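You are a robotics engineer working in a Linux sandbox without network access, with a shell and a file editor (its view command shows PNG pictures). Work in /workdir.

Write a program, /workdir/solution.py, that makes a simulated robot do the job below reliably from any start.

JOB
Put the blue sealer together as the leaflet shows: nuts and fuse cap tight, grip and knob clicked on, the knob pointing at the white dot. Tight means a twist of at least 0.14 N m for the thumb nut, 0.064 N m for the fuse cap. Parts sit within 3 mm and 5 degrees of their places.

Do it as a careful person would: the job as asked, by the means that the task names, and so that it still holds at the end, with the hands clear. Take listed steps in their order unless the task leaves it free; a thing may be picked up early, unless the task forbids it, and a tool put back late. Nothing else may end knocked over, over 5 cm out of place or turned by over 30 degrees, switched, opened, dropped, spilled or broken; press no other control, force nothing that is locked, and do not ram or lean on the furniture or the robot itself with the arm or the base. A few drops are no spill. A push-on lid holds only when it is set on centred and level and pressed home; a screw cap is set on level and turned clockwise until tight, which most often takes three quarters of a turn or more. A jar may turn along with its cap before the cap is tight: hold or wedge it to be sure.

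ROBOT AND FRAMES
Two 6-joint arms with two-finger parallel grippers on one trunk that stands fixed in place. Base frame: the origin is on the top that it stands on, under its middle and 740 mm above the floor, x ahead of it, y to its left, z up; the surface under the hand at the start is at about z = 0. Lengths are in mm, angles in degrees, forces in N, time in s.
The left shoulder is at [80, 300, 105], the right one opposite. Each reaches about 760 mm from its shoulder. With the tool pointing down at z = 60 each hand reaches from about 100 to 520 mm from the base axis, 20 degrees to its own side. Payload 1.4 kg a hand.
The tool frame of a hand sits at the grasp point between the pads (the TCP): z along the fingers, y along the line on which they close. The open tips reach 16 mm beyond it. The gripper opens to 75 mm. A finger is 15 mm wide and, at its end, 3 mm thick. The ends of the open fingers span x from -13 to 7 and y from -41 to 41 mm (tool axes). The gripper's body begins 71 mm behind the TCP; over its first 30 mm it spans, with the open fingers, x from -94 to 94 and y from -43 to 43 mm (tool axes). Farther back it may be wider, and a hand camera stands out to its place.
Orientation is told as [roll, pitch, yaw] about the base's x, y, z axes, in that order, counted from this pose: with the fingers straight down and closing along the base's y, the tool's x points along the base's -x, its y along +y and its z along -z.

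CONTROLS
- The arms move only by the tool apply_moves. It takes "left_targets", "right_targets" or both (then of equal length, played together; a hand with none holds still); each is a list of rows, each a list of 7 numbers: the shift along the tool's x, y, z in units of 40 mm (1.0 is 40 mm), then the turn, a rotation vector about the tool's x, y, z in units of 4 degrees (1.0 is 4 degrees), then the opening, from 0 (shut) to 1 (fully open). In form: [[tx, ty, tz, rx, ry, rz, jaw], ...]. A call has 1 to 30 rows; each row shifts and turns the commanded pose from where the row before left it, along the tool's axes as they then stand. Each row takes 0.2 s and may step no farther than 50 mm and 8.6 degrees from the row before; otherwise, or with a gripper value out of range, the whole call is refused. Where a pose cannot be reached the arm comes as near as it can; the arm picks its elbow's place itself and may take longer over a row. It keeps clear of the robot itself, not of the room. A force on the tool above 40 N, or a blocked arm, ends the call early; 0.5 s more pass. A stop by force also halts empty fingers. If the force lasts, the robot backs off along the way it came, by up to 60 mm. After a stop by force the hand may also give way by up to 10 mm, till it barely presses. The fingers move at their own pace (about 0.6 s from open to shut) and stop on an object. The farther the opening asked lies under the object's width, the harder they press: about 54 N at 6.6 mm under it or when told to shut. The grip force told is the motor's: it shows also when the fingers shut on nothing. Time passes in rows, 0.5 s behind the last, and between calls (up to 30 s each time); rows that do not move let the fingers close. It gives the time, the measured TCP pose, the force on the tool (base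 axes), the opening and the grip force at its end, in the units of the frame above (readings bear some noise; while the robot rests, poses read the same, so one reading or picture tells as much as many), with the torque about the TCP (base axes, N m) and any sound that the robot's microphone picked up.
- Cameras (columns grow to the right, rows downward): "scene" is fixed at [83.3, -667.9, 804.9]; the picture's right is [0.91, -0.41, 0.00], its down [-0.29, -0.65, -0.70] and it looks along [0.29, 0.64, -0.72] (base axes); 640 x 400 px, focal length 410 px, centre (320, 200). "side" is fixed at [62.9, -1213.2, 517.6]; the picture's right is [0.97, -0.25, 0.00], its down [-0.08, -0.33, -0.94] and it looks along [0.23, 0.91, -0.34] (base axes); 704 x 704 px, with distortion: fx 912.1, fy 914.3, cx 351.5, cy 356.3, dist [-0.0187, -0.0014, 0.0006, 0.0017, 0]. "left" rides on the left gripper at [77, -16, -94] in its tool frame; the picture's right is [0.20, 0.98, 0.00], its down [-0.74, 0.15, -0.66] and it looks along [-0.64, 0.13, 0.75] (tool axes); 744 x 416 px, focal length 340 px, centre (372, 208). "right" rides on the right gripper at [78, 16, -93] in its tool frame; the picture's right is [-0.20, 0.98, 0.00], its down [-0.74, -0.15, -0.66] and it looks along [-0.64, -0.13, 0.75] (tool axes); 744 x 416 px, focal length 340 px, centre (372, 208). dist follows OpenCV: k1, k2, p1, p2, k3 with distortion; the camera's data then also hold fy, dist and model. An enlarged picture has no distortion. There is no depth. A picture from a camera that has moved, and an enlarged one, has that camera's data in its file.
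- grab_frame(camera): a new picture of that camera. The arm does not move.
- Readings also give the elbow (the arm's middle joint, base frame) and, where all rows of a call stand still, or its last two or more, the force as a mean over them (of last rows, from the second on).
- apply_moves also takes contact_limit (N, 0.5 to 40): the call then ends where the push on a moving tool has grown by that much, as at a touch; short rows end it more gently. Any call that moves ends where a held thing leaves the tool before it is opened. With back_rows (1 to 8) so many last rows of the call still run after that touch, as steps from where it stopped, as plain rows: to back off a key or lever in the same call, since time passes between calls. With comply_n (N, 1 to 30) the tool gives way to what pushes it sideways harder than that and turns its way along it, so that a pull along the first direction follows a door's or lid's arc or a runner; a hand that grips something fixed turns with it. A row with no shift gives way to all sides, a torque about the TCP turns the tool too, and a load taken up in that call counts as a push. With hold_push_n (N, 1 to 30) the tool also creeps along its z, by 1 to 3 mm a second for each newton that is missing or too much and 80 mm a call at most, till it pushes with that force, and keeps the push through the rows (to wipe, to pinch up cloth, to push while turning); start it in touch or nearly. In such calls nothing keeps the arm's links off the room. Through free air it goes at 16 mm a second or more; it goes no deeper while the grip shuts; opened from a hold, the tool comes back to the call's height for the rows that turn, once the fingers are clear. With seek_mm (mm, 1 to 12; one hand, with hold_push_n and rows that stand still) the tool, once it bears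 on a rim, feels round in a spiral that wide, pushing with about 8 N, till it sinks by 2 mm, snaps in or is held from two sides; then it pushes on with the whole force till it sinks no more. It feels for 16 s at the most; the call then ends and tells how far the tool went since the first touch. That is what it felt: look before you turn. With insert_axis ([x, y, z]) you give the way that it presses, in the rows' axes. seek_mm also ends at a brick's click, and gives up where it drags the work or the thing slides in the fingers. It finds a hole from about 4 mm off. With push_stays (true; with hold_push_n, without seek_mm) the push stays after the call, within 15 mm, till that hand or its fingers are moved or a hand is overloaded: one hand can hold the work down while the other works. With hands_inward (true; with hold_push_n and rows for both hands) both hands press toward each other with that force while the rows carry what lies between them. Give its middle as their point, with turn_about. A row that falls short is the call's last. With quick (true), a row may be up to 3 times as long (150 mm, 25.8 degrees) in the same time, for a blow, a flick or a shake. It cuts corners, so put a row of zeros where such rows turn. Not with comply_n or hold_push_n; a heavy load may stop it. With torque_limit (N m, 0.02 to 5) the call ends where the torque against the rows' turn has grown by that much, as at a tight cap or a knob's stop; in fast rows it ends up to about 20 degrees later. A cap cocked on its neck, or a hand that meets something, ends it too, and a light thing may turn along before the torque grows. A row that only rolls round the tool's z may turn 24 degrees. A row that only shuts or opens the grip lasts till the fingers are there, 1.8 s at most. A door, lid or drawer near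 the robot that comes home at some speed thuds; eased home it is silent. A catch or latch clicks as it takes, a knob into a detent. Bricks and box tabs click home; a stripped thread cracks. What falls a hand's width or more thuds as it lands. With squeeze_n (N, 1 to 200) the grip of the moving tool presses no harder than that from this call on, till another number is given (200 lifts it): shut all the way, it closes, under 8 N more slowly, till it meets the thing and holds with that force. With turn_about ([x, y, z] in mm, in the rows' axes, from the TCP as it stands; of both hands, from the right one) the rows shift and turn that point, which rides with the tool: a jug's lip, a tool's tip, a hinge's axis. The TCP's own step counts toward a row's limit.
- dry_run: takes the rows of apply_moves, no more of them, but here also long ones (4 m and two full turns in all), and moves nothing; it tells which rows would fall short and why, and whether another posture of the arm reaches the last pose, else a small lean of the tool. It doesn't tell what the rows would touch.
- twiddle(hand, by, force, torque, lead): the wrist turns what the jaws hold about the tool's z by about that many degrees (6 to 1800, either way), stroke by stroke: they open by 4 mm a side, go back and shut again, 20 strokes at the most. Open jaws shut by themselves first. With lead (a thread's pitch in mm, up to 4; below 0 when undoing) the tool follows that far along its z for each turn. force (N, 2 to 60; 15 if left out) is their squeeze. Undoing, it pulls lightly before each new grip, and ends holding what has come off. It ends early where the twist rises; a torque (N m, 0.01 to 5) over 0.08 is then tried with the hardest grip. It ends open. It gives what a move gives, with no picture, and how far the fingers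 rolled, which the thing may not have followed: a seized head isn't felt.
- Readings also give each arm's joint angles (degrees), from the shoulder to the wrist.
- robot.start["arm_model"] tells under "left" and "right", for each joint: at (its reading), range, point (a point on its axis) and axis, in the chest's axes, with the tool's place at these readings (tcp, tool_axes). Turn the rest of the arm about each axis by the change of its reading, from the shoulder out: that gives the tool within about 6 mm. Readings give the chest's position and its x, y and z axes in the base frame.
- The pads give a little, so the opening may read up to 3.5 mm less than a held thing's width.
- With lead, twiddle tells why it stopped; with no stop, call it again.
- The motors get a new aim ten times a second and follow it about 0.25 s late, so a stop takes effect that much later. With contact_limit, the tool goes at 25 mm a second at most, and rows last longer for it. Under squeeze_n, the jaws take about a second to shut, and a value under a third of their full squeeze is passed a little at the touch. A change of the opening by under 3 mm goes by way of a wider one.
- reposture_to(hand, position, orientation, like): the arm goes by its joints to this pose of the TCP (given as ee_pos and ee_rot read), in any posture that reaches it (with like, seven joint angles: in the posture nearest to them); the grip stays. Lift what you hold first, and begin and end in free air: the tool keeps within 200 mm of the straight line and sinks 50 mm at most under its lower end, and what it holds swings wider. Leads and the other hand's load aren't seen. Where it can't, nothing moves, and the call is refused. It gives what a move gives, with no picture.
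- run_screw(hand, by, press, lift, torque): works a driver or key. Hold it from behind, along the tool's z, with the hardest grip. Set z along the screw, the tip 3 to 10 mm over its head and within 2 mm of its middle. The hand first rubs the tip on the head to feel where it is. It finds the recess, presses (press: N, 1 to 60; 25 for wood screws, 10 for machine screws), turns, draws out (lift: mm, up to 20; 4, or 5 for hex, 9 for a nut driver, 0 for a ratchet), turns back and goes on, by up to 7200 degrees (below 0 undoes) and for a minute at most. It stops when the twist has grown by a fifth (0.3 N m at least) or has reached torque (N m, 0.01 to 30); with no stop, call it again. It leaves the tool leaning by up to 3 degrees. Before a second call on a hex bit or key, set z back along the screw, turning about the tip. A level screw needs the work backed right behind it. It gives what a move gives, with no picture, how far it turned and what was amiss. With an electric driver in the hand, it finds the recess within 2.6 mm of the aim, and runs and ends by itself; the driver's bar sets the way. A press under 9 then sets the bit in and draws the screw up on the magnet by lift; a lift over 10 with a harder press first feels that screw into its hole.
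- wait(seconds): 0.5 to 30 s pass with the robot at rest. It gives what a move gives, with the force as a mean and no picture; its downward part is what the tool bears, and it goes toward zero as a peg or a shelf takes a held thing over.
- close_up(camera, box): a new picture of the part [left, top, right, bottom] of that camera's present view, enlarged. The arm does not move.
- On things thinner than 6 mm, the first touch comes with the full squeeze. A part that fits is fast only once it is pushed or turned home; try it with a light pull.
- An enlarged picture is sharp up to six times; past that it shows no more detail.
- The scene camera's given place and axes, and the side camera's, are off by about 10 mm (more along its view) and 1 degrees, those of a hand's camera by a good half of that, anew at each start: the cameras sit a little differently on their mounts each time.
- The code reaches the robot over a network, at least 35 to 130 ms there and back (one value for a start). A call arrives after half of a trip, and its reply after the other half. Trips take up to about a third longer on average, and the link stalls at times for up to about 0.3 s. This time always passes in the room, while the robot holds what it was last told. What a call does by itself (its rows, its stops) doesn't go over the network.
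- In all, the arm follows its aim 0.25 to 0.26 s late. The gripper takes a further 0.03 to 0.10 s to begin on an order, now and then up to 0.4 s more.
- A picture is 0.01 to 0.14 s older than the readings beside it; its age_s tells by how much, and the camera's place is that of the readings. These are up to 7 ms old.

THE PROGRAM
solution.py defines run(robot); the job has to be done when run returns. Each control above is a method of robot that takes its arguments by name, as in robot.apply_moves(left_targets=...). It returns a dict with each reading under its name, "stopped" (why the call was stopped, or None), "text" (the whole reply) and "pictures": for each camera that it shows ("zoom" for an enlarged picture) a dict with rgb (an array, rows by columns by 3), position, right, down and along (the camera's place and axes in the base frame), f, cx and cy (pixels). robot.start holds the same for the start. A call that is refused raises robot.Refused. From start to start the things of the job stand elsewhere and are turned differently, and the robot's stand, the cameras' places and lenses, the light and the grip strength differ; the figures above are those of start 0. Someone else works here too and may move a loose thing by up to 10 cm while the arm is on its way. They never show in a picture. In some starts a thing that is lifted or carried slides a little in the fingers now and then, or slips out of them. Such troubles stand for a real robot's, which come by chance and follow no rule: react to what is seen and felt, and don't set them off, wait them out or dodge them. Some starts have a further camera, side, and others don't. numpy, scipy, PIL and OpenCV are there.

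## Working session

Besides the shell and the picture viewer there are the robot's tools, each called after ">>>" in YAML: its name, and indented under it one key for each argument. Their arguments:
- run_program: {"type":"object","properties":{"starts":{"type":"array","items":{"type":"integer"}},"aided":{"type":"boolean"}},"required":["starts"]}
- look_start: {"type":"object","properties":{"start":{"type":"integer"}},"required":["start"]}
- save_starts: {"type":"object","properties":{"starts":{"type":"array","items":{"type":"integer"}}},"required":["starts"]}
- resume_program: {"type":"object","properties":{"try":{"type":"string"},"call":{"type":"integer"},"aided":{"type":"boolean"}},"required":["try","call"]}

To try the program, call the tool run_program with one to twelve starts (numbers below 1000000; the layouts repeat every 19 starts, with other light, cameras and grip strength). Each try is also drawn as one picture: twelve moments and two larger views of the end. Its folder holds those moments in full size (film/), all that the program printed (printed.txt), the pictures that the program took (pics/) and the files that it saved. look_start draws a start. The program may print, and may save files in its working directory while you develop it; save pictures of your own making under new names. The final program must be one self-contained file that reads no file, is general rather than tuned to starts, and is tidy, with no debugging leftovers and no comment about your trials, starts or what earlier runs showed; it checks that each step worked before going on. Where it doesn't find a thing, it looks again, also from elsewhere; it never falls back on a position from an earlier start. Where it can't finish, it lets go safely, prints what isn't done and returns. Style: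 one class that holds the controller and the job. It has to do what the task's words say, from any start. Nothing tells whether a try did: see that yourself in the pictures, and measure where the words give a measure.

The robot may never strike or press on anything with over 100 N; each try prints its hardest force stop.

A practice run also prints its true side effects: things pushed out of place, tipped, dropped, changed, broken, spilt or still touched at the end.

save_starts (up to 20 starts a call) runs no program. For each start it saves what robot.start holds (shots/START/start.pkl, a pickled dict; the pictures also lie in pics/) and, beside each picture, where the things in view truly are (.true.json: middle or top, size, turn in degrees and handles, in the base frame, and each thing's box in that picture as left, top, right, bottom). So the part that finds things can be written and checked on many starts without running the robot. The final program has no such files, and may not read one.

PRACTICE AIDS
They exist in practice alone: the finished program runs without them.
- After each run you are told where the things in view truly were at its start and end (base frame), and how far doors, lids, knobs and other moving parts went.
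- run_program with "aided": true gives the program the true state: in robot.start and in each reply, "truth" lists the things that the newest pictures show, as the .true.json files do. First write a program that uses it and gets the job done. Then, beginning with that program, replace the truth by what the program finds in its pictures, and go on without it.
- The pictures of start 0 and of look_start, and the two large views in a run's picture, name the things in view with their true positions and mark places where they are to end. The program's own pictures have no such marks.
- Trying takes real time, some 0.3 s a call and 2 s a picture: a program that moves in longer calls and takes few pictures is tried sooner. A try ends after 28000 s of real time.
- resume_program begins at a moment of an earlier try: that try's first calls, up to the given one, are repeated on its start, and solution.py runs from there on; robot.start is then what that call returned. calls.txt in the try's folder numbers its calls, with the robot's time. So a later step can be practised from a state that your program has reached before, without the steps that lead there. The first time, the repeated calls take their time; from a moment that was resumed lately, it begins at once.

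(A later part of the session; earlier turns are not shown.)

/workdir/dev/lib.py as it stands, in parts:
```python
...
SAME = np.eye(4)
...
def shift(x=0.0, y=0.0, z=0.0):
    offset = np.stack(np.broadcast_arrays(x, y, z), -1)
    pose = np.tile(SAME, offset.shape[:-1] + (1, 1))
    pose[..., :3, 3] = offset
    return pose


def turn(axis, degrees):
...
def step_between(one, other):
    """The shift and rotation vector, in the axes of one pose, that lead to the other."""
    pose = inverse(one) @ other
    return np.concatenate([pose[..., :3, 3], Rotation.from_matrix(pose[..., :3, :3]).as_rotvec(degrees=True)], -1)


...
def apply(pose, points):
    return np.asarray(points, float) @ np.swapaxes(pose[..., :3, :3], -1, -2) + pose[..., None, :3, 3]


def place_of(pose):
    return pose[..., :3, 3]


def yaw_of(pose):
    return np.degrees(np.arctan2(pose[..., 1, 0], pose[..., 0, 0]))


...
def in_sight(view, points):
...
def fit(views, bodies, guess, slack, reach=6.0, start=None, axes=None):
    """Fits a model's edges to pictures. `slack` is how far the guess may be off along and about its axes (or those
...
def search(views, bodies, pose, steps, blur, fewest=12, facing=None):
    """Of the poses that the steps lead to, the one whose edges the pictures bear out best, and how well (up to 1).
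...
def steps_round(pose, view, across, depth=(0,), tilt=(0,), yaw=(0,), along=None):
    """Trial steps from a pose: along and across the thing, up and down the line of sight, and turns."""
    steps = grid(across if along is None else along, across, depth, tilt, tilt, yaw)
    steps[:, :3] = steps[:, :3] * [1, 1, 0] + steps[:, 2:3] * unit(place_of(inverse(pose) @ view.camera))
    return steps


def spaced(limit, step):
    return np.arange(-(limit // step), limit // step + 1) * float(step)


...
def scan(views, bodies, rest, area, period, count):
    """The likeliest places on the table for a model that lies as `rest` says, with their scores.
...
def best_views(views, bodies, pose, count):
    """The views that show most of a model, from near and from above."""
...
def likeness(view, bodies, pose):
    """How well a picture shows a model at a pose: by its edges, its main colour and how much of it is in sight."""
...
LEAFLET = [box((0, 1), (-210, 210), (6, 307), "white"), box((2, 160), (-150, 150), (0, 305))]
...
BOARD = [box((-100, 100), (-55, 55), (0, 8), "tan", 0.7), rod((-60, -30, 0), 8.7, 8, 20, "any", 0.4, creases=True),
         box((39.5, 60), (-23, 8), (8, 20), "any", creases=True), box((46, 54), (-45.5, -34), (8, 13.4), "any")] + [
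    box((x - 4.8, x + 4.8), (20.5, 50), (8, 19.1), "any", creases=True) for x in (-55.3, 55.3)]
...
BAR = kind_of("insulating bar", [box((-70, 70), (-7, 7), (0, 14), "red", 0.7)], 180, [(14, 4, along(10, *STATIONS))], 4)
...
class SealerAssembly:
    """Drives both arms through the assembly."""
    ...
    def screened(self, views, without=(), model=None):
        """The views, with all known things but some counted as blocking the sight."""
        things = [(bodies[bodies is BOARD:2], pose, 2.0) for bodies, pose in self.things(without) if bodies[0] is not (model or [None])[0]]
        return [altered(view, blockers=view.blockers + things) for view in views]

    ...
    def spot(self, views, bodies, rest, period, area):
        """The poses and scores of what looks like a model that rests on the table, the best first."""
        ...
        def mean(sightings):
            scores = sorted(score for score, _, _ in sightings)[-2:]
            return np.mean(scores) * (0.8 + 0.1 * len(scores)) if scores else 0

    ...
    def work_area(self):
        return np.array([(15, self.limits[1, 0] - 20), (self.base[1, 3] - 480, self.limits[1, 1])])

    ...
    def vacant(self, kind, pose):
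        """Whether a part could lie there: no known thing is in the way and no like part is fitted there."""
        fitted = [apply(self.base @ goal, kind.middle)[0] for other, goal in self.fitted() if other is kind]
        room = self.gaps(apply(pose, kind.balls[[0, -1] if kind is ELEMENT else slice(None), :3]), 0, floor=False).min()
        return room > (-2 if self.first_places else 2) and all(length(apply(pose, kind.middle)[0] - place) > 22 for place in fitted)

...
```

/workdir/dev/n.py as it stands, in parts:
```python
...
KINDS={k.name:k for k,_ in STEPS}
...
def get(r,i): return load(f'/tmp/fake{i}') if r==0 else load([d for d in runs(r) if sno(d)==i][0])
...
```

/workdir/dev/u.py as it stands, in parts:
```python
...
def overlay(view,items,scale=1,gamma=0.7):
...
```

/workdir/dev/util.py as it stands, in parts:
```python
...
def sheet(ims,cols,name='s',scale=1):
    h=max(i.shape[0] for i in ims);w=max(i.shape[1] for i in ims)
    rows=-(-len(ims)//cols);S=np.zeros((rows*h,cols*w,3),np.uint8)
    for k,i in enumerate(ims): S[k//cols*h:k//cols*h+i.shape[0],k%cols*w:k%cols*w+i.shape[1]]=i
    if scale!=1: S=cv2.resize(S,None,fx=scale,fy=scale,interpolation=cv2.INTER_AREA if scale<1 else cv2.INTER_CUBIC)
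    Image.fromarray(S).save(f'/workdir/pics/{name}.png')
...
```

View /workdir/runs/024_start66/film.png

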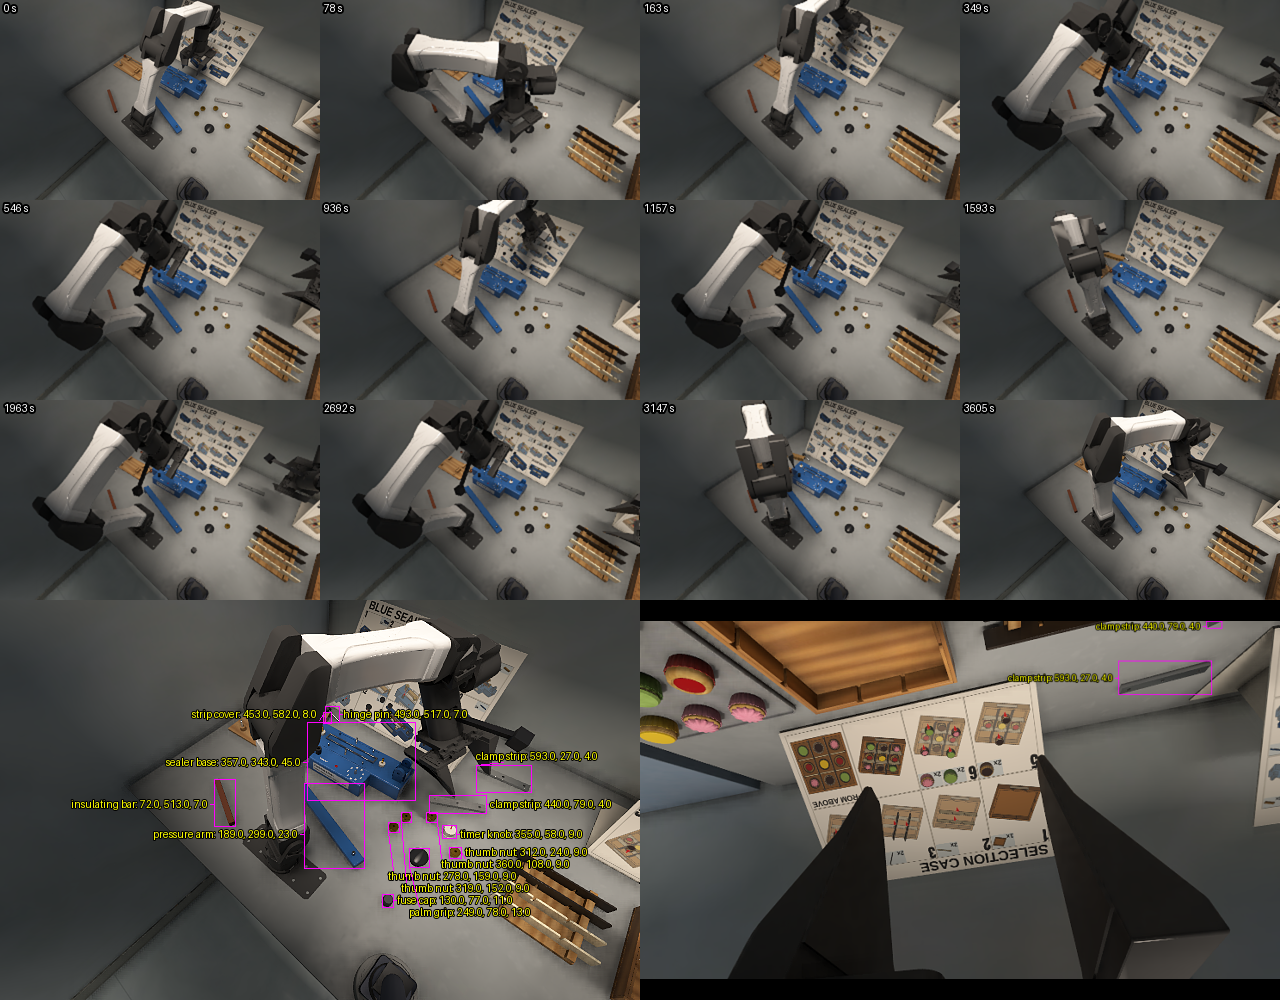

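```bash
cd /workdir/dev; export OMP_NUM_THREADS=1; cat u.py | head -60; python - <<'E'
from n import *
D=get(24,66)
for n in D['notes']:
    if n[2]=='insulating bar' and n[0]<700: print(n[0],n[3],round(n[4],2))
print(D['limits'],[(len(b),place_of(p)) for b,p in D['fixtures']])
P=shift(72,513,0)@turn(Z,66)
pts=apply(P,BAR.balls[:,:3])
for v in D['views'][:120]:
    try:
        f=in_sight(v,pts).mean()
    except Exception as e: print(e);break
    if f>0: print(v.n,v.hand,round(f,2),place_of(v.camera).round())
E
```

```text
import glob,pickle,sys,time,json
import numpy as np,cv2
from PIL import Image
from lib import *
from util import last,run as rundir,pics,sheet
np.set_printoptions(precision=2,suppress=True,linewidth=170)
def read_joints(r,h): return joints_for(ROOTS[h],read_tool(r,h))
def campose(p):
    u,_,v=np.linalg.svd(np.array([p['right'],p['down'],p['along']]).T)
    M=shift(*p['position']);M[:3,:3]=u@v;return M
def overlay(view,items,scale=1,gamma=0.7):
    im=(255*(view.rgb/255)**gamma).astype(np.uint8)
    if scale!=1: im=cv2.resize(im,None,fx=scale,fy=scale,interpolation=cv2.INTER_CUBIC)
    for bodies,pose in items:
        o=outline(view,bodies,pose)
        if not len(o.points): continue
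        g,s,_=match(trace(o,3),pose,0.8)
        for p,w in zip(o.pixels,s):
            q=((p+.5)*scale-.5).round().astype(int)
            im[q[1]:q[1]+2,q[0]:q[0]+2]=(0,255,0) if w>.5 else (255,0,0)
    return im
def start(i): return pickle.load(open(f'/workdir/shots/{i}/start.pkl','rb'))
from scipy.spatial import cKDTree
def calibrate(make,par,free,groups,reach=(5,3,2.5),slack=(20,20,20,10,10,10),prior=2.0,show=True):
    """groups: list of [views,pose,guess]; make(par,key) with key=view.key (same within group unless split)"""
    par0=dict(par)
    for rc in reach:
        cache={}
        def models(key):
            if key not in cache: cache[key]=[make(par,key)]+[make({**par,k:par[k]+0.1},key) for k in free]
            return cache[key]
        H=np.eye(len(free))/prior**2;b=np.array([par0[k]-par[k] for k in free])/prior**2;sc=[];keep=[]
        for g in groups:
            rows=[]
            for v in g[0]:
                model,*alts=models(getattr(v,'key',None))
                o=outline(v,model,g[1])
                if not len(o.points): continue
                gap,sure,ch=match(trace(o,int(rc*1.5+1)),g[1],rc/2.5);J=np.zeros((len(gap),len(free)));eye=place_of(inverse(g[1])@v.camera)
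                for k,alt in enumerate(alts):
                    for i in np.unique(o.owner):
                        a,m=alt[i],model[i]
                        if a.planes.shape==m.planes.shape and np.allclose(a.planes,m.planes) and a.soft==m.soft: continue
                        sel=o.owner==i;P=edges_of(a,eye,v.focal,0.7)[0]
                        q=P[cKDTree(P).query(o.points[sel])[1]]
                        J[sel,k]=((project(v,apply(g[1],q))-o.pixels[sel])*o.normals[sel]).sum(1)/0.1
                rows.append((gap,sure*o.weights/4,ch,J,sure))
            gap,w,ch,J,su=(np.concatenate(x) for x in zip(*rows));sc.append(su.mean())
            K=np.diag(1/np.square(slack));A=np.linalg.inv(ch.T*w@ch+K);Bm=J.T*w@ch;c=ch.T@(w*gap)-K@step_between(g[2],g[1])
            H+=J.T*w@J-Bm@A@Bm.T;b+=J.T@(w*gap)-Bm@A@c;keep.append((A,Bm,c))
        d=np.linalg.solve(H,b)
        for g,(A,Bm,c) in zip(groups,keep): g[1]=g[1]@nudge(A@(c-Bm.T@d))
        for k,x in zip(free,d): par[k]+=x
    sd=np.sqrt(np.diag(np.linalg.inv(H)))
    if show: print(' '.join(f'{k}={par[k]:.2f}({s:.2f})' for k,s in zip(free,sd)));print('scores',np.round(sc,2))
    return par
def greys(D):
    g={h:np.median(hue_of(LOGS[np.uint8(D['start']['pictures'][h]['rgb'])]),(0,1)) for h in SIDES}
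    for v in D['views']: v.grey=g[v.hand]
def load(d):
107 [254.6 582.7   0. ] 0.51
107 [253.2 612.9   0. ] 0.42
125 [351.7 624.8  -0. ] 0.42
125 [354.1 585.1   0. ] 0.3
129 [350.6 632.6   8. ] 0.61
129 [349.7 640.   -0. ] 0.54
129 [430.  560.8  25. ] 0.31
129 [259.7 630.5   0. ] 0.24
137 [260.7 626.7   8. ] 0.26
145 [263.8 578.8   8. ] 0.39
145 [348.8 631.5  -0. ] 0.34
145 [260.8 626.8   8. ] 0.27
145 [350.7 602.5   0. ] 0.26
145 [256.7 635.2   0. ] 0.24
166 [347.2 649.4  -0. ] 0.5
166 [352.1 629.9   8. ] 0.5
166 [259.5 630.4  -0. ] 0.48
166 [260.8 626.8   8. ] 0.47
189 [343.6 639.7   0. ] 0.37
260 [315.6 702.1   0. ] 0.39
260 [311.8 696.8   8. ] 0.39
260 [257.3 635.3  -0. ] 0.39
260 [253.5 629.6   8. ] 0.38
260 [362.1 588.7  -0. ] 0.34
269 [262.5 627.9   8. ] 0.25
269 [259.3 630.4  -0. ] 0.25
277 [345.8 630.9   0. ] 0.43
277 [297.4 701.6  -0. ] 0.32
277 [262.5 627.9   8. ] 0.27
277 [259.3 630.5  -0. ] 0.26
298 [261.1 579.3   8. ] 0.39
298 [417.4 573.3  25. ] 0.31
298 [257.7 627.2   8. ] 0.26
298 [256.3 635.2   0. ] 0.23
298 [354.4 585.8  -0. ] 0.21
306 [348.3 633.8   8. ] 0.35
306 [257.7 627.1   8. ] 0.27
306 [256.6 630.4   0. ] 0.25
306 [354.9 575.8   0. ] 0.18
327 [257.7 627.1   8. ] 0.48
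327 [354.4 586.2  -0. ] 0.47
327 [256.6 630.4  -0. ] 0.46
327 [348.3 633.8   8. ] 0.45
344 [352.  588.3   0. ] 0.13
407 [352.1 589.    0. ] 0.4
407 [310.  692.2   8. ] 0.39
407 [283.7 702.1  -0. ] 0.39
407 [274.  690.7   8. ] 0.33
407 [292.4 521.9   0. ] 0.32
420 [434.9 569.7  25. ] 0.29
483 [285.1 700.8  -0. ] 0.4
483 [256.3 563.9  25. ] 0.35
483 [376.3 333.2  64. ] 0.32
531 [293.5 530.4  25. ] 0.42
531 [295.7 522.5  -0. ] 0.41
543 [348.1 635.9   8. ] 0.32
551 [348.1 635.9   8. ] 0.32
593 [348.1 635.9   8. ] 0.42
609 [258.5 618.6   0. ] 0.26
651 [446.2 563.4  25. ] 0.41
663 [264.2 580.8   8. ] 0.39
[[-200.  -600.     0. ]
 [ 717.4  734.8  800. ]] [(2, array([519.9, 346.9,   0.2])), (6, array([300.2, 613.8,  -0.1]))]
18 left 0.6 [373. 117. 420.]
31 right 1.0 [401.  36. 262.]
36 left 0.4 [124. 546. 297.]
38 left 0.7 [292. 448. 295.]
46 left 0.5 [265. 298. 300.]
66 left 0.45 [391.  65. 244.]
92 left 0.25 [210. 338. 287.]
98 left 0.4 [162. 567. 327.]
127 left 0.65 [122. 498. 267.]
135 left 0.45 [392. 505. 280.]
139 left 0.45 [238. 392. 311.]
155 left 1.0 [200. 514. 254.]
185 left 0.7 [404. 428. 290.]
203 left 0.55 [ 174. -100.  219.]
207 left 1.0 [ 17. 510. 299.]
227 left 0.25 [311.  94. 297.]
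271 left 0.25 [337. 348. 281.]
273 left 0.6 [303. 462. 288.]
```

```bash
cd /workdir; cat src/b_vision.py
```

```text
# ---------------------------------------------------------------- bodies and pictures

# What makes a material stand out from what lies round it: weights on the logarithms of red, green and blue.
TINTS = {"blue": (-1, 0, 1), "unblue": (1, 0, -1), "brass": (0.5, 0.5, -1), "tan": (0.5, 0.5, -1), "red": (1, -0.5, -0.5),
         "black": (-0.4, -0.4, -0.2), "white": (0.6, 0.4, 0), "grey": (0, 0, 0), "any": (0, 0, 0), None: (0, 0, 0)}
# The materials' own colours: the logarithms of red and of blue over green.
HUES = {"blue": (-0.45, 0.43), "brass": (0.21, -0.92), "tan": (0.24, -0.42), "red": (0.48, -0.35), "black": (0, 0), "grey": (0, 0),
        "white": (0, 0)}
LOGS = np.log(np.arange(256, dtype=np.float32) + 8)


def solid(corners, tint=None, soft=0.0, creases=False, weight=1.0):
    """A convex body: the hull of its corners, grown by `soft`. Without a tint it only hides things."""
    corners = np.asarray(corners, float)
    hull = ConvexHull(corners)
    face, gone = np.nonzero(hull.neighbors > np.arange(len(hull.neighbors))[:, None])
    one, other = hull.equations[face, :3], hull.equations[hull.neighbors[face, gone], :3]
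    a, b = (corners[hull.simplices[face, (gone + k) % 3]] for k in (1, 2))
    cuts = (length(b - a) // 8 + 1).astype(int) * ((one * other).sum(1) < 0.99999)
    edge = np.repeat(np.arange(len(cuts)), cuts)
    pieces = (b - a)[edge] / cuts[edge, None]
    starts = a[edge] + pieces * (np.arange(len(edge)) - (np.cumsum(cuts) - cuts)[edge])[:, None]
    low, high = corners.min(0) - soft, corners.max(0) + soft
    return SimpleNamespace(corners=corners, tint=tint, soft=soft, creases=creases, weight=weight, middle=(low + high) / 2,
                           half=(high - low) / 2, planes=np.unique(hull.equations.round(5), axis=0) - [0, 0, 0, soft],
                           starts=starts, pieces=pieces, one=one[edge], other=other[edge])


def box(x, y, z, tint=None, soft=0.0, **more):
    return solid(grid(*[(min(span) + soft, max(span) - soft) for span in (x, y, z)]), tint, soft, **more)


def lathe(at, profile, tint=None, axis=Z, **more):
    """A round body about the line through `at`; the profile lists (radius, height)."""
    corners = [(r * np.cos(a), r * np.sin(a), h) for r, h in profile for a in np.arange(36) * np.pi / 18]
    return solid(np.roll(corners, axis - Z, axis=1) + at, tint, **more)


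def rod(at, radius, low, high, tint=None, bevel=0.0, **more):
    return lathe(at, [(radius, low), (radius, high - bevel), (radius - bevel, high)], tint, **more)


def disc(at, radius, tint="any", **more):
    """A round mark, or the mouth of a hole."""
    return rod(at, radius, -0.02, 0.02, tint, **more)


def placed(bodies, pose, tinted=False):
    """The larger bodies of a model, moved to a pose; unless they are `tinted`, as mere obstacles."""
    return [solid(apply(pose, body.corners), body.tint if tinted else None, body.soft, body.creases) for body in bodies if body.half.min() > 0.3]


def edges_of(body, eye, focal, spacing):
    """Points about `spacing` pixels apart on the edges seen from `eye`, their normals, and which are on the rim."""
    rays = body.starts - eye
    first, second = (body.one * rays).sum(1) < 0, (body.other * rays).sum(1) < 0
    rim = first != second
    keep = np.flatnonzero(rim | first & second & ((body.one * body.other).sum(1) < 0.5) & body.creases)
    across = np.cross(body.pieces[keep], unit(rays[keep]))
    pixels = length(across) * focal / length(rays[keep])
    total = np.r_[0, np.cumsum(pixels)]
    marks = np.arange(spacing / 2, total[-1], spacing)
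    i = np.searchsorted(total, marks) - 1
    edge = keep[i]
    normals = unit(across[i])
    normals *= np.sign((normals * (body.one + body.other)[edge]).sum(1))[:, None]
    points = body.starts[edge] + body.pieces[edge] * ((marks - total[i]) / pixels[i])[:, None]
    return points + body.soft * normals * rim[edge, None], normals, rim[edge]


def hidden_by(body, eye, points, margin=0.0):
    far = length(points - eye)
    rays = (points - eye) / far[:, None]
    middle = body.middle - eye
    hit = middle @ middle - (rays @ middle) ** 2 < (length(body.half) + 2 * margin) ** 2
    if hit.any():
        slope = rays[hit] @ body.planes[:, :3].T
        cut = (margin - body.planes[:, :3] @ eye - body.planes[:, 3]) / np.where(abs(slope) < 1e-9, 1e-9, slope)
        enter, leave = np.where(slope <= -1e-9, cut, 0).max(1), np.where(slope > -1e-9, cut, np.inf).min(1)
        hit[hit] = (enter < leave) & (enter < far[hit] - 0.4)
    return hit


def hue_of(logs):
    return logs[..., ::2] - logs[..., 1:2]


def make_view(picture, camera, blockers=(), grey=(0, 0)):
    """A picture with its camera's pose, the things (bodies, pose, margin) that may block the sight and the hue of grey in it."""
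    rgb = np.asarray(picture["rgb"], np.uint8)
    return SimpleNamespace(rgb=rgb, focal=picture["f"], centre=np.array([picture["cx"], picture["cy"]]) - 0.5,
                           size=np.array(rgb.shape[1::-1]), camera=camera, blockers=list(blockers), grey=grey)


def fineness(view, pose):
    """How many pixels a millimetre spans at a pose."""
    return view.focal / length(place_of(view.camera) - place_of(pose))


def coarsened(view, pose):
    """The view, with no more than three pixels to a millimetre at a pose: the models are no finer than that."""
    scale = min(1, 3 / fineness(view, pose))
    rgb = cv2.resize(view.rgb, None, fx=scale, fy=scale, interpolation=cv2.INTER_AREA)
    return altered(view, rgb=rgb, focal=view.focal * scale, centre=(view.centre + 0.5) * scale - 0.5, size=np.array(rgb.shape[1::-1]))


def altered(view, **changes):
    return SimpleNamespace(**{**vars(view), **changes})


def project(view, points):
    local = apply(inverse(view.camera), points)
    return local[..., :2] / np.maximum(local[..., 2:], 1e-3) * view.focal + view.centre


def in_sight(view, points):
    pixels = project(view, points)
    seen = ((pixels > 3) & (pixels < view.size - 4)).all(1)
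    for bodies, pose, margin in view.blockers:
        back = inverse(pose)
        eye, local = place_of(back @ view.camera), apply(back, points)
        for body in bodies:
            seen[seen] = ~hidden_by(body, eye, local[seen], margin)
    return seen


def on_level(view, pixel, z):
    ray = view.camera[:3, :3] @ np.r_[(pixel - view.centre) / view.focal, 1]
    return place_of(view.camera) + ray * (z - view.camera[2, 3]) / min(ray[2], -0.05)


def sample(image, pixels):
    pixels = np.asarray(pixels, np.float32)
    return cv2.remap(np.float32(image), pixels[..., 0], pixels[..., 1], cv2.INTER_LINEAR, borderMode=cv2.BORDER_REPLICATE)


def outline(view, bodies, pose, spacing=4.0):
    """The edges of a model that a view should show: not those that are hidden or lie against their own material."""
    eye = place_of(inverse(pose) @ view.camera)
    found = {i: edges_of(body, eye, view.focal, spacing) for i, body in enumerate(bodies) if body.tint}
    owner = np.concatenate([np.full(len(edges[0]), i) for i, edges in found.items()])
    points, normals, rim = (np.concatenate(x) for x in zip(*found.values()))
    seen, tints = in_sight(view, apply(pose, points)), np.array([TINTS[body.tint] for body in bodies])[owner] * rim[:, None]
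    behind = eye + 3 * (points + 0.5 * normals - eye)
    for i, body in enumerate(bodies):
        test = seen & (owner != i)
        alike = (tints[test] @ TINTS[body.tint] > 0) & (tints[test] == TINTS[body.tint]).all(1)
        seen[test] = ~hidden_by(body, eye, np.where(alike[:, None], behind[test], points[test]))
    owner, points = owner[seen], points[seen]
    return SimpleNamespace(view=view, owner=owner, points=points, pixels=project(view, apply(pose, points)),
                           normals=unit(normals[seen] @ (inverse(view.camera) @ pose)[:2, :3].T),
                           weights=np.array([body.weight for body in bodies])[owner], tints=tints[seen], rim=rim[seen])


def trace(edges, reach):
    """Adds to an outline the edges that its picture shows across it, up to `reach` pixels away."""
    steps = np.arange(-reach - 3, reach + 4)
    lines = edges.pixels[:, None] + steps[:, None] * edges.normals[:, None]
    beside = edges.normals[:, None, ::-1] * [1, -1]
    colour = sum(np.split(sample(edges.view.rgb, np.vstack([lines + k * beside for k in (-1.2, 0, 1.2)])), 3)) / 3
    slope = length(colour[:, 3:-1] - colour[:, 1:-3])
    before, peak, after = slope[:, :-2], slope[:, 1:-1], slope[:, 2:]
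    contrast = (peak / (colour[:, 3:-3].mean(2) + 25)) ** 2
    tint = np.einsum("nlc,nc->nl", np.log(colour + 8), edges.tints)
    stands_out = np.where(edges.tints.any(1)[:, None], np.clip((tint[:, :-6] - tint[:, 6:]) / 0.2, 0, 1), 1)
    edges.strength = ((peak > before) & (peak >= after)) * stands_out * contrast / (contrast + 0.12 ** 2)
    edges.offsets = steps[3:-3] + np.clip((before - after) / np.minimum(2 * (before + after - 2 * peak), -1e-6), -0.5, 0.5)
    return edges


def match(edges, pose, blur, growth=0.0):
    """How far each point lies from its edge (pixels), with the rim grown a little, how surely, and how that changes with the pose."""
    local = inverse(edges.view.camera) @ pose
    points = apply(local, edges.points)
    flat = points[:, :2] / points[:, 2:]
    moved = ((flat * edges.view.focal + edges.view.centre - edges.pixels) * edges.normals).sum(1) + growth * edges.rim
    gaps = edges.offsets - moved[:, None]
    odds = edges.strength * np.exp(-0.5 * (gaps / blur) ** 2)
    total = odds.sum(1)
    push = np.c_[edges.normals, -(flat * edges.normals).sum(1)] * edges.view.focal / points[:, 2:] @ local[:3, :3]
    return (odds * gaps).sum(1) / (total + 1e-9), 1.2 * total / (total + 0.2), np.c_[push, np.radians(np.cross(edges.points, push))]


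def fit(views, bodies, guess, slack, reach=6.0, start=None, axes=None):
    """Fits a model's edges to pictures. `slack` is how far the guess may be off along and about its axes (or those
    of `axes`) and `reach` how many pixels to search. Gives the pose and the share of its edges that were met."""
    pose, growth = guess if start is None else start, np.zeros(len(views))
    spin = np.kron(np.eye(2), guess[:3, :3].T @ (guess if axes is None else axes)[:3, :3])
    # Each picture may show the rim a little larger or smaller than the model has it, which tells nothing of the distance.
    stiffness = block_diag(spin / np.square(slack) @ spin.T, *[(0.3 * fineness(view, guess)) ** -2 for view in views])
    for stage in np.geomspace(reach, 2.5, 2 + int(np.log2(reach / 2.5))):
        outlines = enumerate(outline(view, bodies, pose) for view in views)
        outlines = {i: trace(edges, int(1.5 * stage + 1)) for i, edges in outlines if len(edges.points)}
        if not outlines:
            return guess, 0.0
        weights = np.concatenate([edges.weights for edges in outlines.values()])
        rims = np.vstack([np.outer(edges.rim, np.eye(len(views))[i]) for i, edges in outlines.items()])
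        for blur in np.geomspace(stage / 1.5, stage / 3, 6):
            gap, sure, change = map(np.concatenate, zip(*(match(edges, pose, blur, growth[i]) for i, edges in outlines.items())))
            trust, change = sure * weights / (2 * blur) ** 2, np.c_[change, rims]
            pull = change.T @ (trust * gap) - stiffness @ np.r_[step_between(guess, pose), growth]
            step = np.linalg.solve(change.T * trust @ change + stiffness, pull)
            pose, growth = pose @ nudge(step[:6]), growth + step[6:]
    return pose, float(sure @ weights / max(weights.sum(), 60))


def edge_field(logs, tint, blur):
    """Which way a tint falls off at each pixel, as complex numbers up to 1; without a tint, with doubled angles."""
    level = cv2.GaussianBlur(logs @ np.float32(tint) if any(tint) else logs, (0, 0), blur)
    right, down = (cv2.Sobel(level, -1, k, 1 - k, scale=-(blur + 0.5) / 8) for k in (1, 0))
    if any(tint):
        size = np.sqrt(right ** 2 + down ** 2 + 0.08 ** 2)
        return cv2.merge([right / size, down / size]).view(np.complex64)[..., 0]
    xx, yy, xy = (product @ np.float32([0.3, 0.4, 0.3]) for product in (right * right, down * down, right * down))
    size = xx + yy + 0.04 ** 2
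    return cv2.merge([(xx - yy) / size, 2 * xy / size]).view(np.complex64)[..., 0]


def search(views, bodies, pose, steps, blur, fewest=12, facing=None):
    """Of the poses that the steps lead to, the one whose edges the pictures bear out best, and how well (up to 1).
    Edges may be made to count only as far as they are `facing` along a direction of the model."""
    poses, scores, total = pose @ nudge(steps), np.zeros(len(steps)), 0
    for view in views:
        edges, frames = outline(view, bodies, pose, 1.5 + 2 * blur), np.float32(inverse(view.camera) @ poses)
        if not len(edges.points):
            continue
        if facing is not None:
            edges.weights *= (unit(project(view, apply(pose, edges.points + facing)) - edges.pixels) * edges.normals).sum(1) ** 2
        total += edges.weights.sum()
        x, y, z = (frames[:, row] @ np.float32(np.c_[edges.points, np.ones(len(edges.points))]).T for row in range(3))
        u, v = ((p / z * view.focal + float(middle + 1.5)).clip(0, int(size) + 1).astype(np.int32)
                for p, middle, size in zip((x, y), view.centre, view.size))
        left, top = (max(0, p.min() - 3 - int(3 * blur)) for p in (u, v))
        logs = LOGS[view.rgb[top:v.max() + 3 + int(3 * blur), left:u.max() + 3 + int(3 * blur)]]
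        cells = (v - top) * (logs.shape[1] + 2) + u - left
        for tint in np.unique(edges.tints, axis=0):
            some = (edges.tints == tint).all(1)
            normals = (edges.normals[some] @ [1, -1j]) ** (1 if any(tint) else 2) * edges.weights[some]
            scores += (np.pad(edge_field(logs, tint, blur), 1).take(cells[:, some]) @ np.complex64(normals)).real
    return poses[scores.argmax()], scores.max() / max(total, fewest)


def agreement(view, bodies, pose, blur):
    return search([view], bodies, pose, np.zeros((1, 6)), blur)[1]


def steps_round(pose, view, across, depth=(0,), tilt=(0,), yaw=(0,), along=None):
    """Trial steps from a pose: along and across the thing, up and down the line of sight, and turns."""
    steps = grid(across if along is None else along, across, depth, tilt, tilt, yaw)
    steps[:, :3] = steps[:, :3] * [1, 1, 0] + steps[:, 2:3] * unit(place_of(inverse(pose) @ view.camera))
    return steps


def spaced(limit, step):
    return np.arange(-(limit // step), limit // step + 1) * float(step)


def flattened(views, area, level, scale):
    """The pictures laid flat at a level (logarithms of their colours), each with its share in every cell."""
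    xs, ys = (np.arange(*span, scale) for span in area)
    coarse = grid(ys[2::5], xs[2::5], [level])[:, [1, 0, 2]]
    cells = np.array([(scale, 0, xs[0]), (0, scale, ys[0]), (0, 0, level), (0, 0, 1)])
    flats, worths = [], []
    for view in views:
        sight = place_of(view.camera) - coarse
        worth = (in_sight(view, coarse) * unit(sight)[:, 2].clip(0) ** 3 * (300 / length(sight)) ** 2).reshape(len(ys[2::5]), -1)
        if worth.any():
            lens = np.array([(view.focal, 0, view.centre[0], 0), (0, view.focal, view.centre[1], 0), (0, 0, 1, 0)])
            flats.append(cv2.warpPerspective(LOGS[view.rgb], lens @ inverse(view.camera) @ cells, (len(xs), len(ys)),
                                             flags=cv2.WARP_INVERSE_MAP | cv2.INTER_LINEAR, borderMode=cv2.BORDER_REPLICATE))
            worths.append(cv2.resize(cv2.erode(np.float32(worth), np.ones((2, 2))), (len(xs), len(ys))))
    total = sum(worths) + 0.01
    return [(flat, worth / total) for flat, worth in zip(flats, worths)]


def scan(views, bodies, rest, area, period, count):
    """The likeliest places on the table for a model that lies as `rest` says, with their scores.
    The pictures are laid flat at the height of its outline, which is then tried at every place and turn."""
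    above = SimpleNamespace(camera=shift(0, 0, 3000) @ turn(X, 180), focal=3000, centre=np.array([500, 500]),
                            size=np.array([1000, 1000]), blockers=[])
    edges = outline(above, bodies, rest, 2)
    points = apply(rest, edges.points)
    level, radius = np.median(points[:, 2]), length(points[:, :2]).max()
    scale = max(1.5, radius / 32)
    near = abs(points[:, 2] - level) < 12
    spots, normals = points[near, :2] @ [1, 1j] / scale, edges.normals[near] @ [1, -1j]
    tints, weights = edges.tints[near], edges.weights[near] / edges.weights[near].sum()
    flats = flattened(views, area, level, scale)
    if not flats:
        return []
    size, half = flats[0][1].shape, int(radius / scale) + 2
    shape = [fft.next_fast_len(side + half) for side in size]
    spectra = {tuple(tint): fft.fft2(sum(edge_field(logs, tint, 0.9) * share for logs, share in flats), shape)
               for tint in np.unique(tints, axis=0)}
    best, yaws = np.zeros(size), np.zeros(size)
    for yaw in np.arange(0, max(period, 1), np.degrees(2 * scale / radius)):
        spin, product = np.exp(1j * np.radians(yaw)), 0
        for tint, spectrum in spectra.items():
            some = (tints == tint).all(1)
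            at, stamp = (spots[some] * spin).round(), np.zeros(shape, np.complex64)
            np.add.at(stamp, (at.imag.astype(int), at.real.astype(int)), weights[some] * (normals[some] * spin) ** (1 if any(tint) else 2))
            product = product + spectrum * fft.fft2(stamp).conj()
        score = fft.ifft2(product).real[:size[0], :size[1]]
        best, yaws = np.maximum(best, score), np.where(score > best, yaw, yaws)
    peaks = np.argwhere((best == cv2.dilate(best, np.ones((half // 2 + 5,) * 2))) & (best > 0.1))
    peaks = sorted(map(tuple, peaks), key=lambda peak: -best[peak])[:count]
    return [(shift(area[0][0] + column * scale, area[1][0] + row * scale) @ turn(Z, yaws[row, column]) @ rest, best[row, column])
            for row, column in peaks]


def corners_of(bodies, inward=0.0):
    return np.vstack([body.middle + (body.half - inward).clip(0) * grid([-1, 1], [-1, 1], [-1, 1]) for body in bodies])


def distance_to(bodies, points):
    """How far points lie outside the boxes round some bodies."""
    beyond = [abs(points - body.middle) - body.half for body in bodies]
    return np.min([length(each.clip(0)) + each.max(-1).clip(None, 0) for each in beyond], 0)


def marks_of(bodies):
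    """A few points that stand for a model: its middle, its ends or its corners, by its size."""
    corners = np.vstack([body.corners for body in bodies if body.tint])
    low, high = corners.min(0), corners.max(0)
    return grid(*[(a, b) if b - a > 60 else [(a + b) / 2] for a, b in zip(low, high)])


def best_views(views, bodies, pose, count):
    """The views that show most of a model, from near and from above."""
    points = apply(pose, corners_of(bodies[:3], 3))
    points = np.vstack([points, (points + points.mean(0)) / 2])
    sights = np.array([place_of(view.camera) - points.mean(0) for view in views])
    worth = np.array([in_sight(view, points).mean() ** 3 * view.focal for view in views]) * unit(sights)[:, 2] / length(sights).clip(200)
    return [views[i] for i in np.argsort(-worth)[:count] if worth[i] > max(0.1, 0.3 * worth.max())]


def likeness(view, bodies, pose):
    """How well a picture shows a model at a pose: by its edges, its main colour and how much of it is in sight."""
    pixel, edges = fineness(view, pose), outline(view, bodies, pose)
    main = next(body for body in bodies if body.tint in HUES)
    rim = edges.rim & np.array([body.tint == main.tint for body in bodies])[edges.owner]
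    coloured = 0.5
    if rim.any():
        inside, outside = (np.log(sample(view.rgb, (edges.pixels + mm * pixel * edges.normals)[None, rim])[0] + 8) for mm in (-2.5, 6))
        coloured = np.interp(np.median(length(hue_of(inside) - view.grey - HUES[main.tint])), [0.25, 0.5], [1, 0.4])
        if main.tint == "black":
            coloured *= np.interp(np.median((inside - outside) @ TINTS["black"]), [0.12, 0.3], [0.4, 1])
    whole = outline(altered(view, blockers=[], centre=view.centre + 1000, size=view.size + 2000), bodies, pose)
    shown = min(1, edges.weights.sum() / (0.7 * whole.weights.sum() + 1e-9))
    return agreement(view, bodies, pose, max(0.7, 0.45 * pixel)) * coloured * shown
```

```bash
cd /workdir/dev; export OMP_NUM_THREADS=1; python - <<'E'
from n import *
D=get(24,66)
V={v.n:v for v in D['views']}
P=shift(72,513,0)@turn(Z,66)
ims=[overlay(V[k],[(BAR.bodies,P)]) for k in (31,36,38,46,155,207)]
sheet(ims,2,'s',0.8)
for k in (31,36,38,46,155,207):
    v=V[k];p=search([v],BAR.bodies,P,steps_round(P,v,spaced(9,1.5),yaw=spaced(4,1)),1.1);q=fit([v],BAR.bodies,p[0],(3,3,.3,.3,.3,4),3,axes=SAME)[0]
    print(k,p[1],likeness(v,BAR.bodies,q),step_between(P,q))
E
```

```text
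31 0.8653000622260861 0.32664634706448636 [-2.  -3.2 -0.1 -0.   0.   0.9]
36 0.8957690786808095 0.6229404140973034 [1.9 1.8 0.  0.  0.  0.1]
38 0.8794719696044921 0.7470982827892777 [ 1.1  0.6 -0.   0.  -0.  -0.4]
46 0.910911136203342 0.6224946664106124 [ 1.2 -1.1 -0.   0.  -0.  -0.4]
155 0.8079611206054688 0.6474968223375308 [ 0.9  0.1  0.   0.   0.  -0.1]
207 0.8832020049399518 0.8808464883756237 [ 1.7 -1.9 -0.  -0.  -0.  -0.1]
```

View /workdir/pics/s.png

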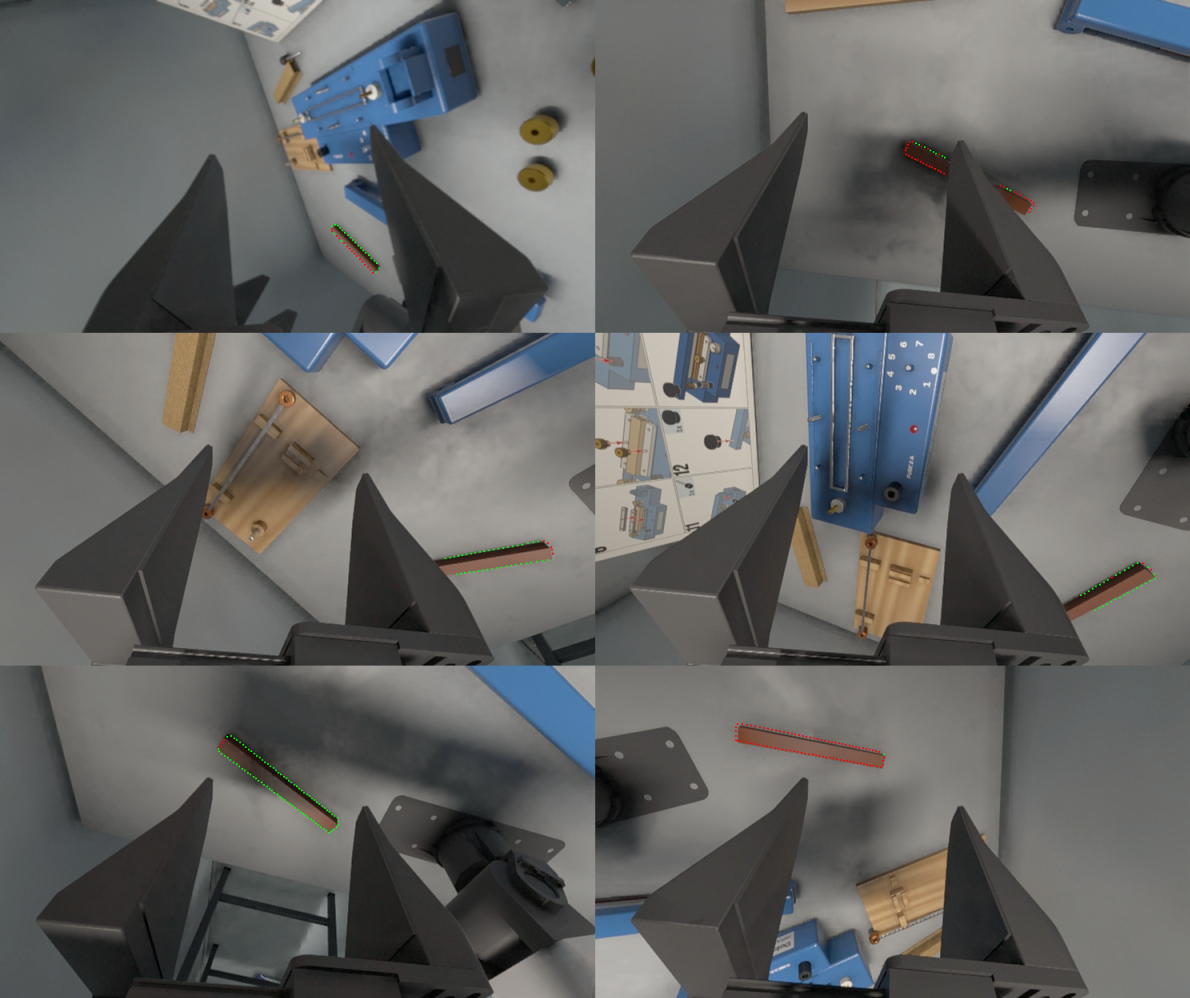

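```bash
cd /workdir/dev; export OMP_NUM_THREADS=1; sed -n 60,100p u.py; cat st1.py | head -40; cat > rebuild.py <<'E'
"""a controller in the state of a run's end of survey (from dev.pkl), for offline searches"""
from n import *
class R:
    class Refused(Exception): pass
def rebuilt(D):
    r=R();r.start=D['start'];s=SealerAssembly(r)
    s.offsets,s.roots,s.mount,s.base,s.limits=D['offsets'],D['roots'],D['mount'],D['base'],D['limits'].copy()
    s.fixtures=[({2:LEAFLET,6:BOARD}[len(b)],p) for b,p in D['fixtures']]
    return s
E
python - <<'E'
from rebuild import *
D=get(24,66);s=rebuilt(D)
views=[v for v in D['views'] if v.n<=55]
seen=s.screened(views)
P=shift(72,513,0)@turn(Z,66)
G=scan(seen,BAR.bodies,SAME,s.work_area(),180,30)
for g,sc in G[:12]: print(place_of(g),round(yaw_of(g)),round(sc,2))
print([v.n for v in best_views(seen,BAR.bodies,P,3)])
for g,sc in s.spot(seen,BAR.bodies,SAME,180,s.work_area())[:5]: print(place_of(g),round(yaw_of(g)),round(sc,2),s.vacant(BAR,g))
for n in D['notes']:
    if n[2] in KINDS and n[0]<100: print(n[0],n[2],n[3],round(n[4],2))
E
```

```text
def load(d):
    D=pickle.load(open(d+'/dev.pkl','rb'))
    for v in D['views']: v.rgb=cv2.imdecode(v.rgb,1)
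    greys(D)
    return D
def runs(*ns): return sorted([d for n in ns for d in rundir(n)],key=lambda d:int(d.split('start')[1]))
def sno(d): return int(d.split('start')[1])
def truth(i):
    sys.path.insert(0,'/workdir');from truth_tab import things
    return things(i%19)
def true_base(i):
    t=[t for t in truth(i) if t['name']=='sealer base'][0];return shift(*t['centre'][:2])@turn(Z,t['yaw'])@shift(-20,24,50)
def survey(i):
    d,off,mount,roots,base=pickle.load(open('/workdir/dev/cal.pkl','rb'))[i];D=load(d)
    class R: start=D['start']
    s=SealerAssembly(R);s.offsets,s.mount,s.roots,s.base=off,mount,roots,base;V=D['views'][4:]
    for v in V:
        L=links(roots[v.hand],v.read+off[v.hand]);v.camera=L[6]@mount[v.hand];v.blockers=[(hand_bodies(75),L[6],1.5),(LINK_BODIES[1],L[1],0)]+v.blockers[2:]
    return s,V
def mosaic(V,z=0,area=((0,800),(-600,900)),sc=1.5):
    xs,ys=np.arange(*area[0],sc)[::-1],np.arange(*area[1],sc)[::-1];cells=grid(xs,ys,[z]).reshape(len(xs),len(ys),3);A=0;W=1e-30
    for v in V:
        c=cells[::4,::4];d=place_of(v.camera)-c;w=in_sight(v,c.reshape(-1,3)).reshape(c.shape[:2])*(unit(d)[...,2].clip(0))**12
        w=cv2.resize(cv2.erode(w,np.ones((2,2))),(len(ys),len(xs)))[...,None];A=A+w*sample(v.rgb,project(v,cells));W=W+w
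    return (A/W).astype(np.uint8)
def revive(d):
    D=load(d)
    class R: start=D['start']
    s=SealerAssembly(R);s.offsets,s.mount,s.roots,s.base,s.limits=D['offsets'],D['mount'],D['roots'],D['base'],D['limits'];s.first_mount=dict(s.mount)
    s.fixtures=[({2:LEAFLET,6:BOARD}.get(len(b),b),p) for b,p in D['fixtures']]
    for p,(n,pose) in zip(s.parts,D['parts']): p.pose=pose
    return s,D
from n import *
import collections
S=collections.defaultdict(lambda:([],[]));E=collections.defaultdict(lambda:([],[]))
for r in (21,22,23):
  for d in runs(r):
    try: D=pickle.load(open(d+'/dev.pkl','rb'))
    except Exception as e: continue
    T=[(k+1,x['truth']) for k,(_,_,x) in enumerate(D['log']) if x.get('truth')]
    def near(n,name,p,back):
        c=[length((np.array(t['centre'])-p)[:2]) for k,ts in T if n-back<=k<=n for t in ts if t['name']==name]
        return min(c,default=999)
    fall=False
    for n in D['notes']:
        if n[2] in KINDS:
            S[n[2],n[0]>80][int(near(n[0],n[2],n[3],80)<30)].append(round(float(n[4]),2))
        if n[2]=='guess': fall=n[0]
        if n[2]=='examined':
            E[n[3],fall==n[0]][int(near(n[0],n[3],n[7],3)<14)].append(round(float(max(n[4])),2))
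def q(x): x=sorted(x);return f"n{len(x)} "+' '.join(f'{v:.2f}'[1:] if v>=0 else '-' for v in (x if len(x)<9 else x[:4]+[x[len(x)//2]]+x[-3:]))
for nm,X in(('spot',S),('exam',E)):
    for k in sorted(X): print(nm,k[0].split()[-1],int(k[1]),'T',q(X[k][1]),'| F',q(X[k][0]))
[346.3 624.2   0. ] 93 0.68
[ 74.2 512.3   0. ] 68 0.66
[249.8 637.4   0. ] 90 0.45
[456.  586.9   0. ] 107 0.43
[ 324.4 -104.3    0. ] 0 0.35
[322.2 521.1   0. ] 4 0.33
[291.5 518.9   0. ] 4 0.33
[282.7 367.5   0. ] 93 0.3
[236.6 365.3   0. ] 75 0.29
[194.9 213.9   0. ] 75 0.29
[205.9 257.8   0. ] 75 0.29
[183.9 376.3   0. ] 72 0.28
[36, 31]
[ 71.1 515.4   0. ] 66 0.48 True
[251.6 635.7  -0. ] 93 0.41 False
[347.  628.8  -0. ] 93 0.4 False
[310.6 701.6  -0. ] 3 0.38 False
[457.9 588.5  -0. ] 107 0.37 True
55 heating element [333.4 613.1  14. ] 0.74
55 palm grip [250.   75.7   0. ] 0.82
55 thumb nut [361.1 108.2   0. ] 0.92
55 thumb nut [321.9 151.6   0. ] 0.92
55 thumb nut [311.9  21.1   0. ] 0.89
55 thumb nut [278.6 159.3   0. ] 0.61
55 strip cover [449.2 585.3   0. ] 0.82
55 clamp strip [441.4  79.3   0. ] 0.76
55 clamp strip [ 65.6 506.4   0. ] 0.66
55 clamp strip [597.6  26.1   0.1] 0.63
55 timer knob [356.9  54.    0. ] 0.77
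55 fuse cap [130.5  74.5  -0.2] 0.78
55 hinge pin [488.  537.5   8.8] 0.74
55 hinge pin [215.9 331.8   8.8] 0.62
77 pressure arm [189.9 300.3   0. ] 0.49
77 pressure arm [189.6 299.1  -0. ] 0.47
```

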